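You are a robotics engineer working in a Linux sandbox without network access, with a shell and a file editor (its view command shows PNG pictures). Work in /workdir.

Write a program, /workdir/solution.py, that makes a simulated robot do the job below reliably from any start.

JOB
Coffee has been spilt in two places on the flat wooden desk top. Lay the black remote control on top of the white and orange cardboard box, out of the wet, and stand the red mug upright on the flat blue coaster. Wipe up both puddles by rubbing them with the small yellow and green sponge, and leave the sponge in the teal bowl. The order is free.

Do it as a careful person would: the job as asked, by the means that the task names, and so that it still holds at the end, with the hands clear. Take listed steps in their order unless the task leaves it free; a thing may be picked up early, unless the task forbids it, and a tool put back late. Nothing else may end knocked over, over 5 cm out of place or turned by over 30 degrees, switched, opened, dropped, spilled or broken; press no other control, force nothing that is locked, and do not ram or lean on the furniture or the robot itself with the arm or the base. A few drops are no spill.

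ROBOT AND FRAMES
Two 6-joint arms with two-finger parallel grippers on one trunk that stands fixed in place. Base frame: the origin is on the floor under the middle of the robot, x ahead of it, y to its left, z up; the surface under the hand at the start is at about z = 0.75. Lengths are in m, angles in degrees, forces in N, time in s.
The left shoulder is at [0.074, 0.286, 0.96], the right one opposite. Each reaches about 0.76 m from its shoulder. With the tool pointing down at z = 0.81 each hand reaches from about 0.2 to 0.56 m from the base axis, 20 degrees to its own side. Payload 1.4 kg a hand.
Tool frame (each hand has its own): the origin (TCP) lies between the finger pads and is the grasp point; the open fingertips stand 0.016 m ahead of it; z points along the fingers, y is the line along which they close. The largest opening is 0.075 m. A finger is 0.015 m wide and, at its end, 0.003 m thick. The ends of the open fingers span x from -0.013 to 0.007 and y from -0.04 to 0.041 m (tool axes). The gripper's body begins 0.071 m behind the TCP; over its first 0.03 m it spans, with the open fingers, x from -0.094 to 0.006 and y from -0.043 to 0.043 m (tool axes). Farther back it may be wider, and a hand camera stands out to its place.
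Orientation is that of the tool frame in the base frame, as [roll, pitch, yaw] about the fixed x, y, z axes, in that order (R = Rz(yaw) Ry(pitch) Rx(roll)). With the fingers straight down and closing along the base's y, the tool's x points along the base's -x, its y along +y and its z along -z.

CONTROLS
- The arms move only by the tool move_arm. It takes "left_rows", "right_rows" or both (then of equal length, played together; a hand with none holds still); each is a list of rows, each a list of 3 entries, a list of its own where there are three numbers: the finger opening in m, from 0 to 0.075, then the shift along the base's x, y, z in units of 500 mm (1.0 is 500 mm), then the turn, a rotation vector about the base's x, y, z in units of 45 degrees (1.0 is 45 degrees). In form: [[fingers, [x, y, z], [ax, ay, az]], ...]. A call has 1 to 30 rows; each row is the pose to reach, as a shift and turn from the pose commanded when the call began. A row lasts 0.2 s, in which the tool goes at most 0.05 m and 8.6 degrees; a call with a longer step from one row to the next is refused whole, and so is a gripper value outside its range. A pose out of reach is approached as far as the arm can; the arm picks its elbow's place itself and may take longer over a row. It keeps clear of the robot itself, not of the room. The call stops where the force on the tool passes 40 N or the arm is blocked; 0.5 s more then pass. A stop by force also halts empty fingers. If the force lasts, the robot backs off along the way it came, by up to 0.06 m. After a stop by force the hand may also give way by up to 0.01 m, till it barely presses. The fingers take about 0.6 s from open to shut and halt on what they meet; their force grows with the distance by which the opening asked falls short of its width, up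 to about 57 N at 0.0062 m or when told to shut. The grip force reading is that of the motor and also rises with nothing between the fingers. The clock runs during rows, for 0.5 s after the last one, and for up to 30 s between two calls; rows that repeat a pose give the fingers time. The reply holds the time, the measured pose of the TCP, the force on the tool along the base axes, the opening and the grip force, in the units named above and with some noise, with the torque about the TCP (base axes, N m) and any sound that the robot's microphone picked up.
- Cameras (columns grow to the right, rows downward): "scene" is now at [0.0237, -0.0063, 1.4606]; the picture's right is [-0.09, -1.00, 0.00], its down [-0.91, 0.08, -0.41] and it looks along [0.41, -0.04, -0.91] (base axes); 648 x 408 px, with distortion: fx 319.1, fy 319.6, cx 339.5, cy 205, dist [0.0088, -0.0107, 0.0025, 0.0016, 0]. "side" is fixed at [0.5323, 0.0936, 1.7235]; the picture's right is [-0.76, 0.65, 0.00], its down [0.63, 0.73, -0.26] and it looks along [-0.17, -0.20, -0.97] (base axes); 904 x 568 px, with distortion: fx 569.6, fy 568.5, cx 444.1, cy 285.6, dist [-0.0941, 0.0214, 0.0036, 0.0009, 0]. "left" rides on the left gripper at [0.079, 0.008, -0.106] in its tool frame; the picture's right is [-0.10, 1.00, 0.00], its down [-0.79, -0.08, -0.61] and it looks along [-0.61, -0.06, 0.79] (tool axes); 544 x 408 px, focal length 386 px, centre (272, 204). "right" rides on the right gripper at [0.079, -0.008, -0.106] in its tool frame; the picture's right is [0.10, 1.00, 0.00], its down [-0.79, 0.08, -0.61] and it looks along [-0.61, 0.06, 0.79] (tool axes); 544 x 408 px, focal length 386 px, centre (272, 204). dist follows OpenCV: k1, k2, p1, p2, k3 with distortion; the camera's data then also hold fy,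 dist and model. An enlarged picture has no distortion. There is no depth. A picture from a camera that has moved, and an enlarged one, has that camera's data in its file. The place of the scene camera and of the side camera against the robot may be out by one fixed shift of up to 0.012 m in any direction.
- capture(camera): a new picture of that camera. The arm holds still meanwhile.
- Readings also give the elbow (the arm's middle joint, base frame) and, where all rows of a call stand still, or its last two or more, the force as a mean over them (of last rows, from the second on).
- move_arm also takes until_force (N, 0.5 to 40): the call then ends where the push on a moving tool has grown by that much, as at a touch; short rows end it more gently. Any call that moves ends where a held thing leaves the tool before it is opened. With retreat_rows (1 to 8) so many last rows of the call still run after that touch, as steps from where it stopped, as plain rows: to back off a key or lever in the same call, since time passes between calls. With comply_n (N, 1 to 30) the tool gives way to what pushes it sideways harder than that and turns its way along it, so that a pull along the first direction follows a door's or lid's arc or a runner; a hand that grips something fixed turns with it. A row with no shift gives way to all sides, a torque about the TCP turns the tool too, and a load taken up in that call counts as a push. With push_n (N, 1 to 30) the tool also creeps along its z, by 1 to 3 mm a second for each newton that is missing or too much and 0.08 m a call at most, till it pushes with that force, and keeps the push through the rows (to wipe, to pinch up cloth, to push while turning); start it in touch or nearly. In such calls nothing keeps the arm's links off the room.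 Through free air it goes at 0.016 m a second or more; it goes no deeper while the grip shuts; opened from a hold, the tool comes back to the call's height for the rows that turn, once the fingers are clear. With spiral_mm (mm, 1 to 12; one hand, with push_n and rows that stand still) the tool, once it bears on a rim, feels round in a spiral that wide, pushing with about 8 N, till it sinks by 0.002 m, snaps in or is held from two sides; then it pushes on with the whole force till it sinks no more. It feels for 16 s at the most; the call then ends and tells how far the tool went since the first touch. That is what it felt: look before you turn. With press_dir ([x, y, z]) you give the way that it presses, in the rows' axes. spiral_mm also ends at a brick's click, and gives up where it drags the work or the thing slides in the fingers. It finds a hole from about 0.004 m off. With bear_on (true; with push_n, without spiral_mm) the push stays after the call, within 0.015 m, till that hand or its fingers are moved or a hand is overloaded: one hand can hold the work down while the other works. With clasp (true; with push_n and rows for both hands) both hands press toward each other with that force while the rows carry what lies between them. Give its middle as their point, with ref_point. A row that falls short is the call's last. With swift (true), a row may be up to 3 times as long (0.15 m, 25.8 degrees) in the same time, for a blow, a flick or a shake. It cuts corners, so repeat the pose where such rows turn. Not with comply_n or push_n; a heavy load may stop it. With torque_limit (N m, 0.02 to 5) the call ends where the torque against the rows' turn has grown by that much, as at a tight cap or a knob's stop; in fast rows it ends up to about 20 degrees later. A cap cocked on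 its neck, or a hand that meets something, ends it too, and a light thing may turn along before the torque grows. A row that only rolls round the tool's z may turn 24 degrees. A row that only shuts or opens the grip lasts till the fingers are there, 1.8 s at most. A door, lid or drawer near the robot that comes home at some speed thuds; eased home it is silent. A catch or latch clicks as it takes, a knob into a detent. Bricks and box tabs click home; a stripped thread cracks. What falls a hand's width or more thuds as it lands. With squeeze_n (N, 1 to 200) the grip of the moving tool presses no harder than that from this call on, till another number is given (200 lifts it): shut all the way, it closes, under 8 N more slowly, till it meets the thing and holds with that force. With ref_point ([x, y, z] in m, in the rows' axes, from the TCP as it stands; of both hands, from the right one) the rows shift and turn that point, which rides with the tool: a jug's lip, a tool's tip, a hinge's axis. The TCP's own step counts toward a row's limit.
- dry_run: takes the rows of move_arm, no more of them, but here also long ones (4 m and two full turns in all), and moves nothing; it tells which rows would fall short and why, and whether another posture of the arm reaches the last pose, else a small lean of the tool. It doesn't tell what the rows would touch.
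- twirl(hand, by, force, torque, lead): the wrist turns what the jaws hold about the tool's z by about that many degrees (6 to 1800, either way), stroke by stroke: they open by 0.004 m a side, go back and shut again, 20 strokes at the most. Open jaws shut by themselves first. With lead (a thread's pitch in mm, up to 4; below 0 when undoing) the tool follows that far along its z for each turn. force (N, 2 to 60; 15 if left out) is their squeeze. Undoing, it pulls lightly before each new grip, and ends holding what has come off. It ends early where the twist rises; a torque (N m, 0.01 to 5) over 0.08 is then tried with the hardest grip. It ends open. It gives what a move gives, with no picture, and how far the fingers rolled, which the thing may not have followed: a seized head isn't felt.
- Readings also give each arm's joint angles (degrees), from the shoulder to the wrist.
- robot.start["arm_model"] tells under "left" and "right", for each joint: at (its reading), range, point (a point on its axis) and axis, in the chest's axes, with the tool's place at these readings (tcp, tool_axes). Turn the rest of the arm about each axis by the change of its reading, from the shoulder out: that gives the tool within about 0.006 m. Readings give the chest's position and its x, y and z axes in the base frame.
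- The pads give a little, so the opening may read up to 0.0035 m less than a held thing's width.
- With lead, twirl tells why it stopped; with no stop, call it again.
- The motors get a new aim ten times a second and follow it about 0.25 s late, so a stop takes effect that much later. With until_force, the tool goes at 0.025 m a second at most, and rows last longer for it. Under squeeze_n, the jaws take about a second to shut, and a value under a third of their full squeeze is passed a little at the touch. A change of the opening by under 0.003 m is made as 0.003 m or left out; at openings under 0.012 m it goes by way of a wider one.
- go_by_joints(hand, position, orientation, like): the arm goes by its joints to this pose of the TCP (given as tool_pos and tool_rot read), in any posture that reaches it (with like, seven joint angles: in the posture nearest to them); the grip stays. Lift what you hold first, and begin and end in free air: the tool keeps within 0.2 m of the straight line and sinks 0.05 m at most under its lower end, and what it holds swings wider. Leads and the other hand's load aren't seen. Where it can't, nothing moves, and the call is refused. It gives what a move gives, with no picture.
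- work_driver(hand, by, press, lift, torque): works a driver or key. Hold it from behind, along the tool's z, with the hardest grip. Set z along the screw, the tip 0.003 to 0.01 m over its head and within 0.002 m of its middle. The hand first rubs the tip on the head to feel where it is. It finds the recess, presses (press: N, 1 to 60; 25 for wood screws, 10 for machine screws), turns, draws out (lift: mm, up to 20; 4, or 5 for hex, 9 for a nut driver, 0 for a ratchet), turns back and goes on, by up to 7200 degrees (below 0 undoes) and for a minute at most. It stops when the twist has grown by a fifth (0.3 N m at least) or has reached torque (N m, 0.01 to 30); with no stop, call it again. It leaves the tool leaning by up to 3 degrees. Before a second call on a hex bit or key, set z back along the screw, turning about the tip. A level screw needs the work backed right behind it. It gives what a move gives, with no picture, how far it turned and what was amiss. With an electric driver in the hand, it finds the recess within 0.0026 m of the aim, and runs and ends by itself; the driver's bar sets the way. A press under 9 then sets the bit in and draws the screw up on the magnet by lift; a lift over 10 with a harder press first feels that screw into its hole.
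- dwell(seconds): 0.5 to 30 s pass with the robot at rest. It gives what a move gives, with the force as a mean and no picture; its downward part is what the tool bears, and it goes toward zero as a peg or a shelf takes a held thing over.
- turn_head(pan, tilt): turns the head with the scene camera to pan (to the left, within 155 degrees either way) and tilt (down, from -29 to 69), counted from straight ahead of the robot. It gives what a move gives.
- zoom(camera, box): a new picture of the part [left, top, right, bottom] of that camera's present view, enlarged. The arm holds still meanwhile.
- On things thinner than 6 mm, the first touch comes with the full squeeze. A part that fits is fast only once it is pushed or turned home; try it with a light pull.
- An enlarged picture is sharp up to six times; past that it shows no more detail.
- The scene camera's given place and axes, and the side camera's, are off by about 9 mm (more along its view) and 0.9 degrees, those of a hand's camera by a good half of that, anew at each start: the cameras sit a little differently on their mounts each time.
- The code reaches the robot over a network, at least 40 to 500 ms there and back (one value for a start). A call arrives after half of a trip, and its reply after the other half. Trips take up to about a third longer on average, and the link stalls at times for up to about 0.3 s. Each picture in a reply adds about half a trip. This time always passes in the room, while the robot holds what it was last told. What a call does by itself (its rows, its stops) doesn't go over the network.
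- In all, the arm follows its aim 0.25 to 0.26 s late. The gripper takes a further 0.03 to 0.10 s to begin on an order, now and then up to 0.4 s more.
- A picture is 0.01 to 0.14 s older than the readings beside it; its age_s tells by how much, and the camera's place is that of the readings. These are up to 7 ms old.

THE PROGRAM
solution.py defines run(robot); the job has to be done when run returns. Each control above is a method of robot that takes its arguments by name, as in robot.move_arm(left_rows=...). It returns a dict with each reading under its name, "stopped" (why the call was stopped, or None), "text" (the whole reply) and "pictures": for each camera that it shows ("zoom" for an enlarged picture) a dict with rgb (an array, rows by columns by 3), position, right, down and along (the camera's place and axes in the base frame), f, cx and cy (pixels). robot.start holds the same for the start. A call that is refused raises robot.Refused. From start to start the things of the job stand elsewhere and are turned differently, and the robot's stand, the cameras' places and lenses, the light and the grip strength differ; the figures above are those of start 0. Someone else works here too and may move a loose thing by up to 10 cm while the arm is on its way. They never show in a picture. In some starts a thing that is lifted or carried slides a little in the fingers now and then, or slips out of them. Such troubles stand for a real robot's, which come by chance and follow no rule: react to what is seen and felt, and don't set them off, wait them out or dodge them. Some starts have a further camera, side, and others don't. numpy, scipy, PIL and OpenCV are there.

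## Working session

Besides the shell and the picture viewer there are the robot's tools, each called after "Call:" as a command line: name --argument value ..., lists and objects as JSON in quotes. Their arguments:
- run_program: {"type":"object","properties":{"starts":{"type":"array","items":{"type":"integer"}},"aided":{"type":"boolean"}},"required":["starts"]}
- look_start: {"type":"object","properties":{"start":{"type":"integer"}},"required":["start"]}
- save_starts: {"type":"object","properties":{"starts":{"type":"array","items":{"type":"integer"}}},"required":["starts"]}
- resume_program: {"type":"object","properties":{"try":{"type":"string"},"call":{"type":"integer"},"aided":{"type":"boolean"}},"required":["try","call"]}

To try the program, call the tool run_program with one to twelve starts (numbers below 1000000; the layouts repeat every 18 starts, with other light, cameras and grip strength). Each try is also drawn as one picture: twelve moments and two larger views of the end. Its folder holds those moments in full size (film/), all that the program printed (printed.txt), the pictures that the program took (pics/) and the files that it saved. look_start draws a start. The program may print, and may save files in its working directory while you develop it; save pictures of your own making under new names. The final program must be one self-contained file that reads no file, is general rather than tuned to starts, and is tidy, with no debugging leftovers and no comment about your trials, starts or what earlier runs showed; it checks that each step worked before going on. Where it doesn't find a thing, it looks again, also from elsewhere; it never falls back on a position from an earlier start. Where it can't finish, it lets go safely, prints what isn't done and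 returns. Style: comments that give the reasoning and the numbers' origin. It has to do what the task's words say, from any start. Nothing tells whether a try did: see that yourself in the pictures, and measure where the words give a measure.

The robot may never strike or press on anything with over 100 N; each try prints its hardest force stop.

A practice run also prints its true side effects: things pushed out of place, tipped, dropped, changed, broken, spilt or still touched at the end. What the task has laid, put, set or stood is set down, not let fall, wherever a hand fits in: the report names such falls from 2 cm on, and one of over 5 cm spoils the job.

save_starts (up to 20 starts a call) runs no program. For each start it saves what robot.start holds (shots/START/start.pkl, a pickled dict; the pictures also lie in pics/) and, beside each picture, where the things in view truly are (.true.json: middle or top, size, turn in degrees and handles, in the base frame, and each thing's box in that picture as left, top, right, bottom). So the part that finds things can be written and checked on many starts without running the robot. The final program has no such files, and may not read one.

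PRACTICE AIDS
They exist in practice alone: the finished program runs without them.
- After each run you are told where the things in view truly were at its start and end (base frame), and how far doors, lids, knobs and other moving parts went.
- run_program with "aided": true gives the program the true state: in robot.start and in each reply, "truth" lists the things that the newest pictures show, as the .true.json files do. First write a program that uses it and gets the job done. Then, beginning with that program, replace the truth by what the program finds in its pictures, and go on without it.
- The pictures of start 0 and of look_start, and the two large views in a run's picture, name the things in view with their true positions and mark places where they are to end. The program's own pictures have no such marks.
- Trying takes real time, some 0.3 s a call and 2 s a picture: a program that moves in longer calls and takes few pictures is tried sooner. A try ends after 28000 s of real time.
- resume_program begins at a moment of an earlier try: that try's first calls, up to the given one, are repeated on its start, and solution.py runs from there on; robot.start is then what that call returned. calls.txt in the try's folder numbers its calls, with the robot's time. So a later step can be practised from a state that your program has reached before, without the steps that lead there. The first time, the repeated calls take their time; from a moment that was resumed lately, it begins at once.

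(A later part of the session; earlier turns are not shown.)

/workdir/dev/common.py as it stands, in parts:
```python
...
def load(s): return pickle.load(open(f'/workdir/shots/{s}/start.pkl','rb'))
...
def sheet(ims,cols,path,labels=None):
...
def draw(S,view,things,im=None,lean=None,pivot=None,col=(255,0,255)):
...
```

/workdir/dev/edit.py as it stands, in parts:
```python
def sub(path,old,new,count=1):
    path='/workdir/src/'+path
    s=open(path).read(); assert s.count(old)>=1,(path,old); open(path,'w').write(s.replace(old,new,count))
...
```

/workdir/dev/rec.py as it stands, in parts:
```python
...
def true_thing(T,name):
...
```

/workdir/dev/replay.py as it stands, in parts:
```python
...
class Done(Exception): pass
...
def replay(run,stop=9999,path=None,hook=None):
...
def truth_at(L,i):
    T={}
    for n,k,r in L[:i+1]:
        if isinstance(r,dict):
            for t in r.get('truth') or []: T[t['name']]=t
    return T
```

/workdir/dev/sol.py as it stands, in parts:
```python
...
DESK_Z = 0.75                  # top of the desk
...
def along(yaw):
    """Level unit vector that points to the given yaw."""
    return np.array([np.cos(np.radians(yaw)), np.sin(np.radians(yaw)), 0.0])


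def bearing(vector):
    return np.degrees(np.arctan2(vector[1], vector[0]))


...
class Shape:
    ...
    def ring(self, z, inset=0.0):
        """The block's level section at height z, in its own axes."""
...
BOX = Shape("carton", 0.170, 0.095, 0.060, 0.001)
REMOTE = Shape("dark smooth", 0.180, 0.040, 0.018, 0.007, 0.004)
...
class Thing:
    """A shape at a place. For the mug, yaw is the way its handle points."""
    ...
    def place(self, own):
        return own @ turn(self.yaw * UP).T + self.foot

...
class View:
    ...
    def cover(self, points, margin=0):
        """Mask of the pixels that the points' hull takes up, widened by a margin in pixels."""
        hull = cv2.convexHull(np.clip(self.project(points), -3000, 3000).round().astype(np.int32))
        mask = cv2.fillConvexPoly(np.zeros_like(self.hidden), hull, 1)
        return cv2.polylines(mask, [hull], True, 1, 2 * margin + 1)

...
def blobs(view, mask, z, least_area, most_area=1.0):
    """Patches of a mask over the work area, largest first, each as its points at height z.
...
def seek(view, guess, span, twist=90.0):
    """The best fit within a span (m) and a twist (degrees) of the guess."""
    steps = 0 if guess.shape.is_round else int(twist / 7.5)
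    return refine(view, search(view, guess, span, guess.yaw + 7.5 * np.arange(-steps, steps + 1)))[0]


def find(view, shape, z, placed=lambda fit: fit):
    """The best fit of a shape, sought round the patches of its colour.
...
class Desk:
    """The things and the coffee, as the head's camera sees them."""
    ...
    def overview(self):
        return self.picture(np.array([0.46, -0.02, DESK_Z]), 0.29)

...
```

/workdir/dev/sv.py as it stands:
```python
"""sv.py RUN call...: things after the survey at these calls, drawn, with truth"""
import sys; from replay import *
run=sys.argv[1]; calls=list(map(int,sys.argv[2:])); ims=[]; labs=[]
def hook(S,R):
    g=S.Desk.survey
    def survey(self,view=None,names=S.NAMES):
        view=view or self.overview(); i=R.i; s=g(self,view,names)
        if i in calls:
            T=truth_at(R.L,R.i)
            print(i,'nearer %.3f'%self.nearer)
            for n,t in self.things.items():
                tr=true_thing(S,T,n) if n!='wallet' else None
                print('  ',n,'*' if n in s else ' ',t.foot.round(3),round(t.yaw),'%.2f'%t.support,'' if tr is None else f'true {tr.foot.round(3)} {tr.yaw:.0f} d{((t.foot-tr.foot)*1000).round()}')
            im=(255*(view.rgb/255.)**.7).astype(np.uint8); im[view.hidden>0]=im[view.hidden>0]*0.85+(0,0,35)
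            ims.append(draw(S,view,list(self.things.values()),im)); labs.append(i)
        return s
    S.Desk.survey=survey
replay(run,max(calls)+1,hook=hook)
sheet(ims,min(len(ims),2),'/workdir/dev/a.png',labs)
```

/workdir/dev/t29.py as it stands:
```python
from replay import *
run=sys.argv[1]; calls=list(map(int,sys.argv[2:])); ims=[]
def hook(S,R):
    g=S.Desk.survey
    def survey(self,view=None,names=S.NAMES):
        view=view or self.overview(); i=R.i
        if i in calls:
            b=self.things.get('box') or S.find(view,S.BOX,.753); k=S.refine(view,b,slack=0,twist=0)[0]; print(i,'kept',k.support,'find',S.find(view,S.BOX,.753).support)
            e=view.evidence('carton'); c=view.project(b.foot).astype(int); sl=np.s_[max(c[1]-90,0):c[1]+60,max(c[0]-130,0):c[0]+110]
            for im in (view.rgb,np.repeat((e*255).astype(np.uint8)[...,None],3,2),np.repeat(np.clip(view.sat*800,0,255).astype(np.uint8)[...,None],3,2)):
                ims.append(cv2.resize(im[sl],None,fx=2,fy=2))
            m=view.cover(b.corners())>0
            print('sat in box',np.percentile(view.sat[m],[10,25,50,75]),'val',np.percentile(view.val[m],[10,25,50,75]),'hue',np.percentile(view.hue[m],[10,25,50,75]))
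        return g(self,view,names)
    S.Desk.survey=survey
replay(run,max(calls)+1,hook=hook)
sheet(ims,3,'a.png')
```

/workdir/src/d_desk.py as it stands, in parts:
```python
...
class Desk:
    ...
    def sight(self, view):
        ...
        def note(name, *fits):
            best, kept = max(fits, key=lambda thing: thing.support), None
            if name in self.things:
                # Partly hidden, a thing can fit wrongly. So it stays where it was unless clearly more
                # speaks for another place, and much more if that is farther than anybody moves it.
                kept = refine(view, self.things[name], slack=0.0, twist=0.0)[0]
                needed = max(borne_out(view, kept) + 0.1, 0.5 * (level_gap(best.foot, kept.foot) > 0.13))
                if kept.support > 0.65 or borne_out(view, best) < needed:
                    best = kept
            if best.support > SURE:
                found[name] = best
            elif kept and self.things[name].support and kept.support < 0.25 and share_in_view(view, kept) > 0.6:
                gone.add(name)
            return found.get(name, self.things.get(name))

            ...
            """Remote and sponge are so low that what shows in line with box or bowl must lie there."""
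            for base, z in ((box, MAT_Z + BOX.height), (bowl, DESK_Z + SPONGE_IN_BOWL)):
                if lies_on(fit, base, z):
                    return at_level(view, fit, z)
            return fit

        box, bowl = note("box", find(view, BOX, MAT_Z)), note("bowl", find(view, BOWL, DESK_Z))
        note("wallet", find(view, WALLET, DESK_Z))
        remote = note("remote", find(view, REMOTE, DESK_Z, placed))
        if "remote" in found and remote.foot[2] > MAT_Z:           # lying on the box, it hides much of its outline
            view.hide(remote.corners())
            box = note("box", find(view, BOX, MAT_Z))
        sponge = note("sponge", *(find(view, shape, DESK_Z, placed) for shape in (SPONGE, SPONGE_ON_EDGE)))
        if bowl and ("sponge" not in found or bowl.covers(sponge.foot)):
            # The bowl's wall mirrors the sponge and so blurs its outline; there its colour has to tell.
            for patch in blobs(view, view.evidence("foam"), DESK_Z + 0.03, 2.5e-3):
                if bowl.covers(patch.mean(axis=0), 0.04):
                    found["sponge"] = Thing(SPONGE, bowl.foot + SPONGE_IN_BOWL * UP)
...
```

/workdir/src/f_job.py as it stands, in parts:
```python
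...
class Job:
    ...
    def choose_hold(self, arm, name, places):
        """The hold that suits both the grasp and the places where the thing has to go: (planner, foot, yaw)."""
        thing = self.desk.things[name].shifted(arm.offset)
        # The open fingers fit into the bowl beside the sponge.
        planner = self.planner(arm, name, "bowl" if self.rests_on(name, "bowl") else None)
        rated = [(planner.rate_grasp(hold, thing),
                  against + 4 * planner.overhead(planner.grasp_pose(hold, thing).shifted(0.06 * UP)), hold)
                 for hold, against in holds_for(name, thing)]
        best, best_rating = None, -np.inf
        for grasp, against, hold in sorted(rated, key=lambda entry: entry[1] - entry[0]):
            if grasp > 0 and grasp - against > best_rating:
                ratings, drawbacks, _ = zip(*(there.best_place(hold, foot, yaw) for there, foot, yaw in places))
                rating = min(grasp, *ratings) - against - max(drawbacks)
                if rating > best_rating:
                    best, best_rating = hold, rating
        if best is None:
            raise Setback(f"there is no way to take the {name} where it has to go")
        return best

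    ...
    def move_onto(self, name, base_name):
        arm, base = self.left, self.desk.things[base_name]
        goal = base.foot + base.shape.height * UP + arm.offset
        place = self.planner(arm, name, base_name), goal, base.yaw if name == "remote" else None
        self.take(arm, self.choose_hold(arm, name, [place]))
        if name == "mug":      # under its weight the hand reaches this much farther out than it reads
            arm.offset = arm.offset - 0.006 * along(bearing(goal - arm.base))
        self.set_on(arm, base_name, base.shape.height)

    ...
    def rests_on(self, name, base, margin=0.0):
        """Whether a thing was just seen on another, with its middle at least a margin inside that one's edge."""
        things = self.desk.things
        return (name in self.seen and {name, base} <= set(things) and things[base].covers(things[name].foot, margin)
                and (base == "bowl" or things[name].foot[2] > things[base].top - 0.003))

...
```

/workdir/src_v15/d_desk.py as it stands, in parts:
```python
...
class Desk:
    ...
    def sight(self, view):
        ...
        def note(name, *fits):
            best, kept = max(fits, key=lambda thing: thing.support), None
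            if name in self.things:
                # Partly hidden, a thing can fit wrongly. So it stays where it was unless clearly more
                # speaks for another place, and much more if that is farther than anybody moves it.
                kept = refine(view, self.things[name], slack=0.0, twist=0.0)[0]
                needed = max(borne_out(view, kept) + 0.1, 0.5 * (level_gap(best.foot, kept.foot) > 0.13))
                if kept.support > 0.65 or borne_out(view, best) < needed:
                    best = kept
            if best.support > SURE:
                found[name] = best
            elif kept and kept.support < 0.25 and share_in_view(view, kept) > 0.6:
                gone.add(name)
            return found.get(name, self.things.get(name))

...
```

```bash
cd /workdir/dev && sed -i 's/def survey(self,view=None,names=S.NAMES):/def survey(self,view=None,names=S.NAMES,*aa):/; s/g(self,view,names)/g(self,view,names,*aa)/' sv.py chg.py t29.py t22.py && cat > sv2.py <<'E'
"""sv2.py RUN...: the first parked survey after the remote was let go"""
import sys,io,contextlib; from replay import *
ims=[]; labs=[]
for run in sys.argv[1:]:
    out=[]
    def hook(S,R):
        g=S.Desk.survey; st={'had':False}
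        def survey(self,view=None,names=S.NAMES,*aa):
            view=view or self.overview(); i=R.i; s=g(self,view,names,*aa)
            if any(a.load and a.load.name=='remote' for a in self.arms): st['had']=True
            elif st['had']:
                T=truth_at(R.L,R.i)
                for n in('box','remote'):
                    t=self.things.get(n); tr=true_thing(S,T,n)
                    out.append(f"{run} {i} {n} {'*' if n in s else ' '} "+('none' if t is None else f'{t.foot.round(3)} {t.yaw:.0f} {t.support:.2f} true {tr.foot.round(3)} {tr.yaw:.0f} d{((t.foot-tr.foot)*1000).round()}'))
                im=(255*(view.rgb/255.)**.7).astype(np.uint8); im[view.hidden>0]=im[view.hidden>0]*0.85+(0,0,35)
                ims.append(draw(S,view,list(self.things.values()),im)); labs.append(f'{run[-3:]}:{i}'); raise Done()
            return s
        S.Desk.survey=survey
    with contextlib.redirect_stdout(io.StringIO()): replay(run,hook=hook)
    print('\n'.join(out))
sheet(ims,min(len(ims),2),'/workdir/dev/a.png',labs)
E
python sv2.py 019_start209 019_start215 019_start217
```

```text
019_start209 90 box * [0.385 0.226 0.753] 27 0.98 true [0.38  0.239 0.753] -153 d[  5. -13.   0.]
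019_start209 90 remote * [0.39  0.226 0.808] 27 0.68 true [0.38  0.239 0.813] 27 d[ 10. -13.  -5.]
019_start215 109 box * [0.439 0.184 0.753] 32 0.98 true [0.441 0.185 0.753] -148 d[-2. -1.  0.]
019_start215 109 remote * [0.443 0.183 0.806] 32 0.79 true [0.444 0.184 0.813] 32 d[-1. -1. -7.]
019_start217 91 box * [0.434 0.163 0.753] -73 0.49 true [0.459 0.183 0.753] -71 d[-25. -20.   0.]
019_start217 91 remote   [0.438 0.158 0.822] -73 0.00 true [0.474 0.189 0.813] -73 d[-36. -31.   9.]
```

View /workdir/dev/a.png

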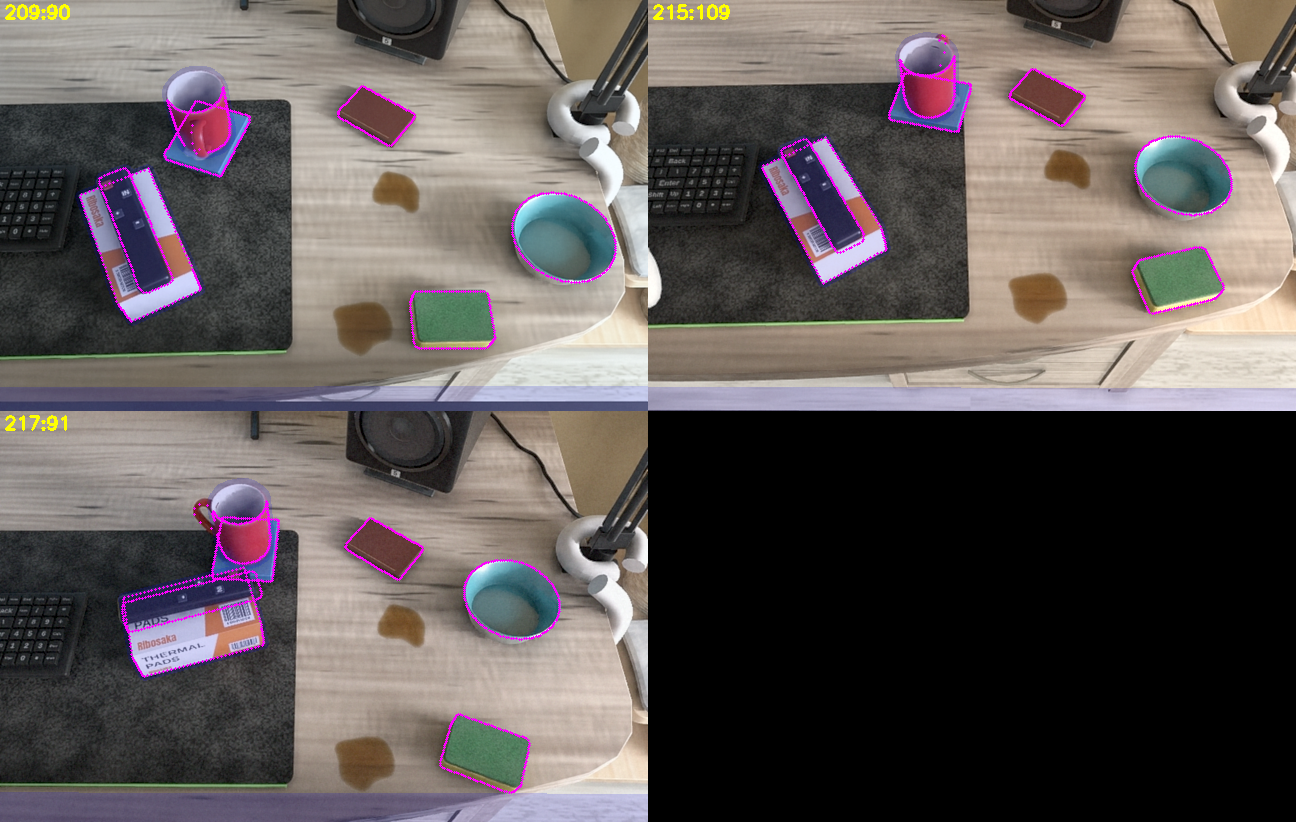

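```bash
cd /workdir/dev && python - <<'E'
from edit import *
sub('d_desk.py','''            if name in self.things:
                # Partly''','''            if name in self.things and self.things[name].support:
                # Partly''')
sub('d_desk.py','elif kept and self.things[name].support and kept.support','elif kept and kept.support')
sub('d_desk.py','''        remote = note("remote", find(view, REMOTE, DESK_Z, placed))
''','''        remotes = [find(view, REMOTE, DESK_Z, placed)]
        if "box" in found:     # there a large dark patch can only be the remote, even if the mat hides an edge
            dark = (view.val < 0.3) * view.cover(box.place(BOX.ring(BOX.height)))
            remotes += [seek(view, Thing(REMOTE, np.r_[patch.mean(axis=0)[:2], box.top]), 0.024)
                        for patch in blobs(view, dark, box.top + REMOTE.height / 2, 2e-3)]
        remote = note("remote", *remotes)
''')
sub('f_job.py','''        if name == "mug":      # under its weight the hand reaches this much farther out than it reads
            arm.offset = arm.offset - 0.006 * along(bearing(goal - arm.base))
''','''        # Under a load the hand reaches this much farther out than it reads.
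        arm.offset = arm.offset - 0.006 * along(bearing(goal - arm.base))
''')
sub('f_job.py','''        # The open fingers fit into the bowl beside the sponge.
        planner = self.planner(arm, name, "bowl" if self.rests_on(name, "bowl") else None)
''','''        # What it lies on is not in the way: the open fingers fit onto the box and into the bowl.
        planner = self.planner(arm, name, *(base for base in ("box", "bowl") if self.rests_on(name, base)))
''')
E
bash build.sh; python tl.py 019_start206 170 196 | cut -c1-170; python - <<'E'
from PIL import Image
import glob
print(sorted(glob.glob('/workdir/runs/019_start206/film/*')))
E
```

```text
170 259s r n8 [ 0.429 -0.357  0.86 ] lag[-1 -1  1] h2 t26 w39.8 g7 F[-4  0  0]  spo[0.425, -0.356, 0.843],None,None
171 z:scene
172 262s r n1 [ 0.435 -0.349  0.854] lag[-3  0  0] h2 t25 w39.8 g6 F[-8  1  0]  spo[0.43, -0.349, 0.838],None,None
173 263s r n1 [ 0.438 -0.35   0.849] lag[-4  0  0] h2 t25 w39.8 g6 F[-4  0  0]  spo[0.434, -0.349, 0.832],None,None
174 264s r n1 [ 0.44  -0.351  0.846] lag[-3  0  1] h2 t25 w39.8 g7 F[-4  1  0]  spo[0.436, -0.349, 0.829],None,None
175 265s r n1 [ 0.444 -0.351  0.844] lag[1 0 5] h2 t25 w39.8 g6 F[1 0 2]  spo[0.44, -0.35, 0.827],None,None
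176 266s r n1 [ 0.44  -0.35   0.838] lag[2 0 4] h2 t25 w39.8 g7 F[ 2 -1  0]  spo[0.435, -0.349, 0.821],None,None
177 267s r n1 [ 0.44  -0.351  0.834] lag[2 0 5] h2 t25 w39.8 g7 F[0 0 1]  spo[0.435, -0.349, 0.817],None,None
178 268s r n1 [ 0.439 -0.35   0.828] lag[1 0 4] h2 t25 w39.8 g6 F[0 0 2]  spo[0.435, -0.349, 0.811],None,None
179 270s r n1 [ 0.44  -0.351  0.823] lag[2 0 4] h2 t25 w39.8 g7 F[0 0 2]  spo[0.436, -0.349, 0.807],None,None
180 270s r n1 [ 0.44  -0.351  0.819] lag[2 0 5] h2 t25 w39.8 g6 F[ 4 -1  1]  spo[0.435, -0.349, 0.802],None,None
181 272s r n1 [ 0.44  -0.351  0.814] lag[3 0 5] h2 t26 w39.8 g7 F[0 0 3]  spo[0.436, -0.349, 0.798],None,None
182 273s r n1 [ 0.44  -0.351  0.809] lag[ 3 -1  5] h2 t26 w39.8 g7 F[0 0 1]  spo[0.436, -0.349, 0.793],None,None
183 274s r n1 [ 0.44  -0.351  0.804] lag[ 4 -1  5] h2 t26 w39.8 g7 F[0 0 2]  spo[0.436, -0.35, 0.788],None,None
184 275s r n1 [ 0.441 -0.35   0.8  ] lag[5 0 5] h2 t26 w39.8 g6 F[-1  0  2]  spo[0.437, -0.35, 0.784],None,None
185 276s r n1 [ 0.44  -0.351  0.796] lag[ 6 -1  7] h2 t26 w39.8 g7 F[0 0 2]  spo[0.437, -0.35, 0.782],None,None
186 277s r n1 [ 0.44  -0.351  0.792] lag[ 7 -1  8] h2 t26 w39.8 g7 F[1 0 4]  spo[0.436, -0.35, 0.778],None,None
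187 278s r n1 [ 0.441 -0.352  0.787] lag[ 8 -2  8] h2 t27 w39.8 g7 F[ 0 -1  3]  spo[0.437, -0.351, 0.774],None,None
188 279s r n1 [ 0.441 -0.351  0.785] lag[ 9 -3 11] h2 t27 w39.8 g7 F[0 0 4]  spo[0.437, -0.351, 0.773],None,None
189 280s r n1 [ 0.442 -0.352  0.782] lag[11 -4 13] h2 t27 w40.0 g8 F[ 0 -1  5]  spo[0.438, -0.351, 0.772],None,None
190 z:scene
191 283s r n1 [ 0.443 -0.352  0.784] lag[ 1 -1  5] h2 t26 w40.0 g7 F[-4  1  3] 
192 285s r n2 [ 0.443 -0.353  0.784] lag[ 2 -2  6] h2 t26 w75.0 g0 F[ 0 -1 -1]  spo[0.437, -0.354, 0.777],None,None
193 286s r n4 [ 0.43  -0.352  0.822] lag[ 3  0 -1] h2 t25 w75.0 g0 F[ 4  1 -2]  spo[0.432, -0.356, 0.797],None,None
194 288s r n3 [ 0.424 -0.352  0.88 ] lag[-2  1 -6] h2 t24 w75.0 g0 F[ 0  2 -4]  spo[0.417, -0.365, 0.791],None,None
195 291s r n10 [ 0.24  -0.428  0.996] lag[ 1  2 -4] h-29 t1 w75.0 g0 F[ 1  0 -2] 
196 z:scene
['/workdir/runs/019_start206/film/00_0s.png', '/workdir/runs/019_start206/film/01_12s.png', '/workdir/runs/019_start206/film/02_38s.png', '/workdir/runs/019_start206/film/03_56s.png', '/workdir/runs/019_start206/film/04_72s.png', '/workdir/runs/019_start206/film/05_89s.png', '/workdir/runs/019_start206/film/06_117s.png', '/workdir/runs/019_start206/film/07_138s.png', '/workdir/runs/019_start206/film/08_168s.png', '/workdir/runs/019_start206/film/09_203s.png', '/workdir/runs/019_start206/film/10_253s.png', '/workdir/runs/019_start206/film/11_291s.png']
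```

```bash
cd /workdir/dev && python - <<'E'
from common import *
L=pickle.load(open('/workdir/runs/019_start206/log.pkl','rb'))
ims=[];labs=[]
for i in (171,190,196):
    im=L[i][2]['pictures']['zoom']['rgb']; ims.append(cv2.resize(im[100:400,348:648],None,fx=1.5,fy=1.5)); labs.append(i)
sheet(ims,3,'a.png',labs)
E
python tl.py 019_start206 108 170 | cut -c1-150 | awk 'NR%3==0'
```

```text
110 166s r n1 [ 0.343 -0.206  0.82 ] lag[ 2 -1  2] h89 t25 w75.0 g0 F[1 0 1] 
113 169s r n1 [ 0.341 -0.205  0.797] lag[ 3 -2  3] h89 t25 w75.0 g0 F[1 0 3] 
116 172s r n1 [ 0.34  -0.204  0.778] lag[ 3 -1  3] h89 t25 w75.0 g0 F[0 0 3] 
119 176s r n1 [ 0.342 -0.204  0.823] lag[-2 -2 -4] h89 t25 w49.7 g5 F[ 5  0 -2]  spo[0.342, -0.21, 0.808],None,None
122 188s r n18 [ 0.311 -0.06   0.818] lag[ 0 -2  0] h52 t26 w39.8 g6 F[ 0 -1 -1]  spo[0.313, -0.072, 0.799],None,None
125 191s r n1 [ 0.307 -0.059  0.804] lag[0 2 3] h52 t26 w39.8 g7 F[ 0 -1  2]  spo[0.308, -0.071, 0.786],None,None
128 194s r n1 [ 0.307 -0.059  0.793] lag[0 2 4] h52 t26 w39.8 g6 F[0 1 3]  spo[0.308, -0.071, 0.775],None,None
131 197s r n1 [ 0.308 -0.059  0.783] lag[2 3 6] h52 t26 w40.0 g7 F[-1  0  5]  spo[0.31, -0.07, 0.767],None,None
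134 z:scene
137 205s r n6 [ 0.322 -0.06   0.779] lag[22  4 10] h51 t29 w40.0 g7 F[ 6 -1  2]  spo[0.327, -0.074, 0.766],None,None
140 211s r n6 [ 0.356 -0.107  0.778] lag[ 0 15  9] h53 t28 w40.0 g8 F[-5  2  4]  spo[0.354, -0.112, 0.766],None,None
143 218s r n14 [ 0.528 -0.109  0.816] lag[1 3 3] h18 t26 w39.8 g6 F[4 4 0]  spo[0.524, -0.113, 0.798],None,None
146 222s r n1 [ 0.528 -0.108  0.804] lag[0 2 2] h18 t25 w39.8 g6 F[-4 -3  2]  spo[0.525, -0.113, 0.786],None,None
149 225s r n1 [ 0.53  -0.108  0.791] lag[-3  0  2] h18 t25 w39.8 g7 F[-6 -2  0]  spo[0.526, -0.113, 0.774],None,None
152 228s r n1 [ 0.533 -0.106  0.785] lag[3 2 8] h18 t26 w39.8 g7 F[4 1 2]  spo[0.53, -0.111, 0.768],None,None
155 231s r n1 [ 0.533 -0.106  0.778] lag[13  6 13] h18 t28 w40.0 g8 F[4 2 4] 
158 234s r n6 [ 0.554 -0.176  0.778] lag[11 21 13] h19 t29 w40.0 g8 F[2 4 3]  spo[0.55, -0.173, 0.766],None,None
161 240s r n6 [ 0.527 -0.133  0.778] lag[ 23 -11  13] h16 t29 w40.0 g7 F[ 5 -2  3]  spo[0.527, -0.144, 0.766],None,None
164 246s r n4 [ 0.506 -0.141  0.808] lag[ -4  -1 -10] h17 t24 w39.8 g6 F[-1  1 -3]  spo[0.502, -0.146, 0.79],None,None
167 z:scene spo[0.317, -0.361, 0.826],None,None
170 259s r n8 [ 0.429 -0.357  0.86 ] lag[-1 -1  1] h2 t26 w39.8 g7 F[-4  0  0]  spo[0.425, -0.356, 0.843],None,None
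```

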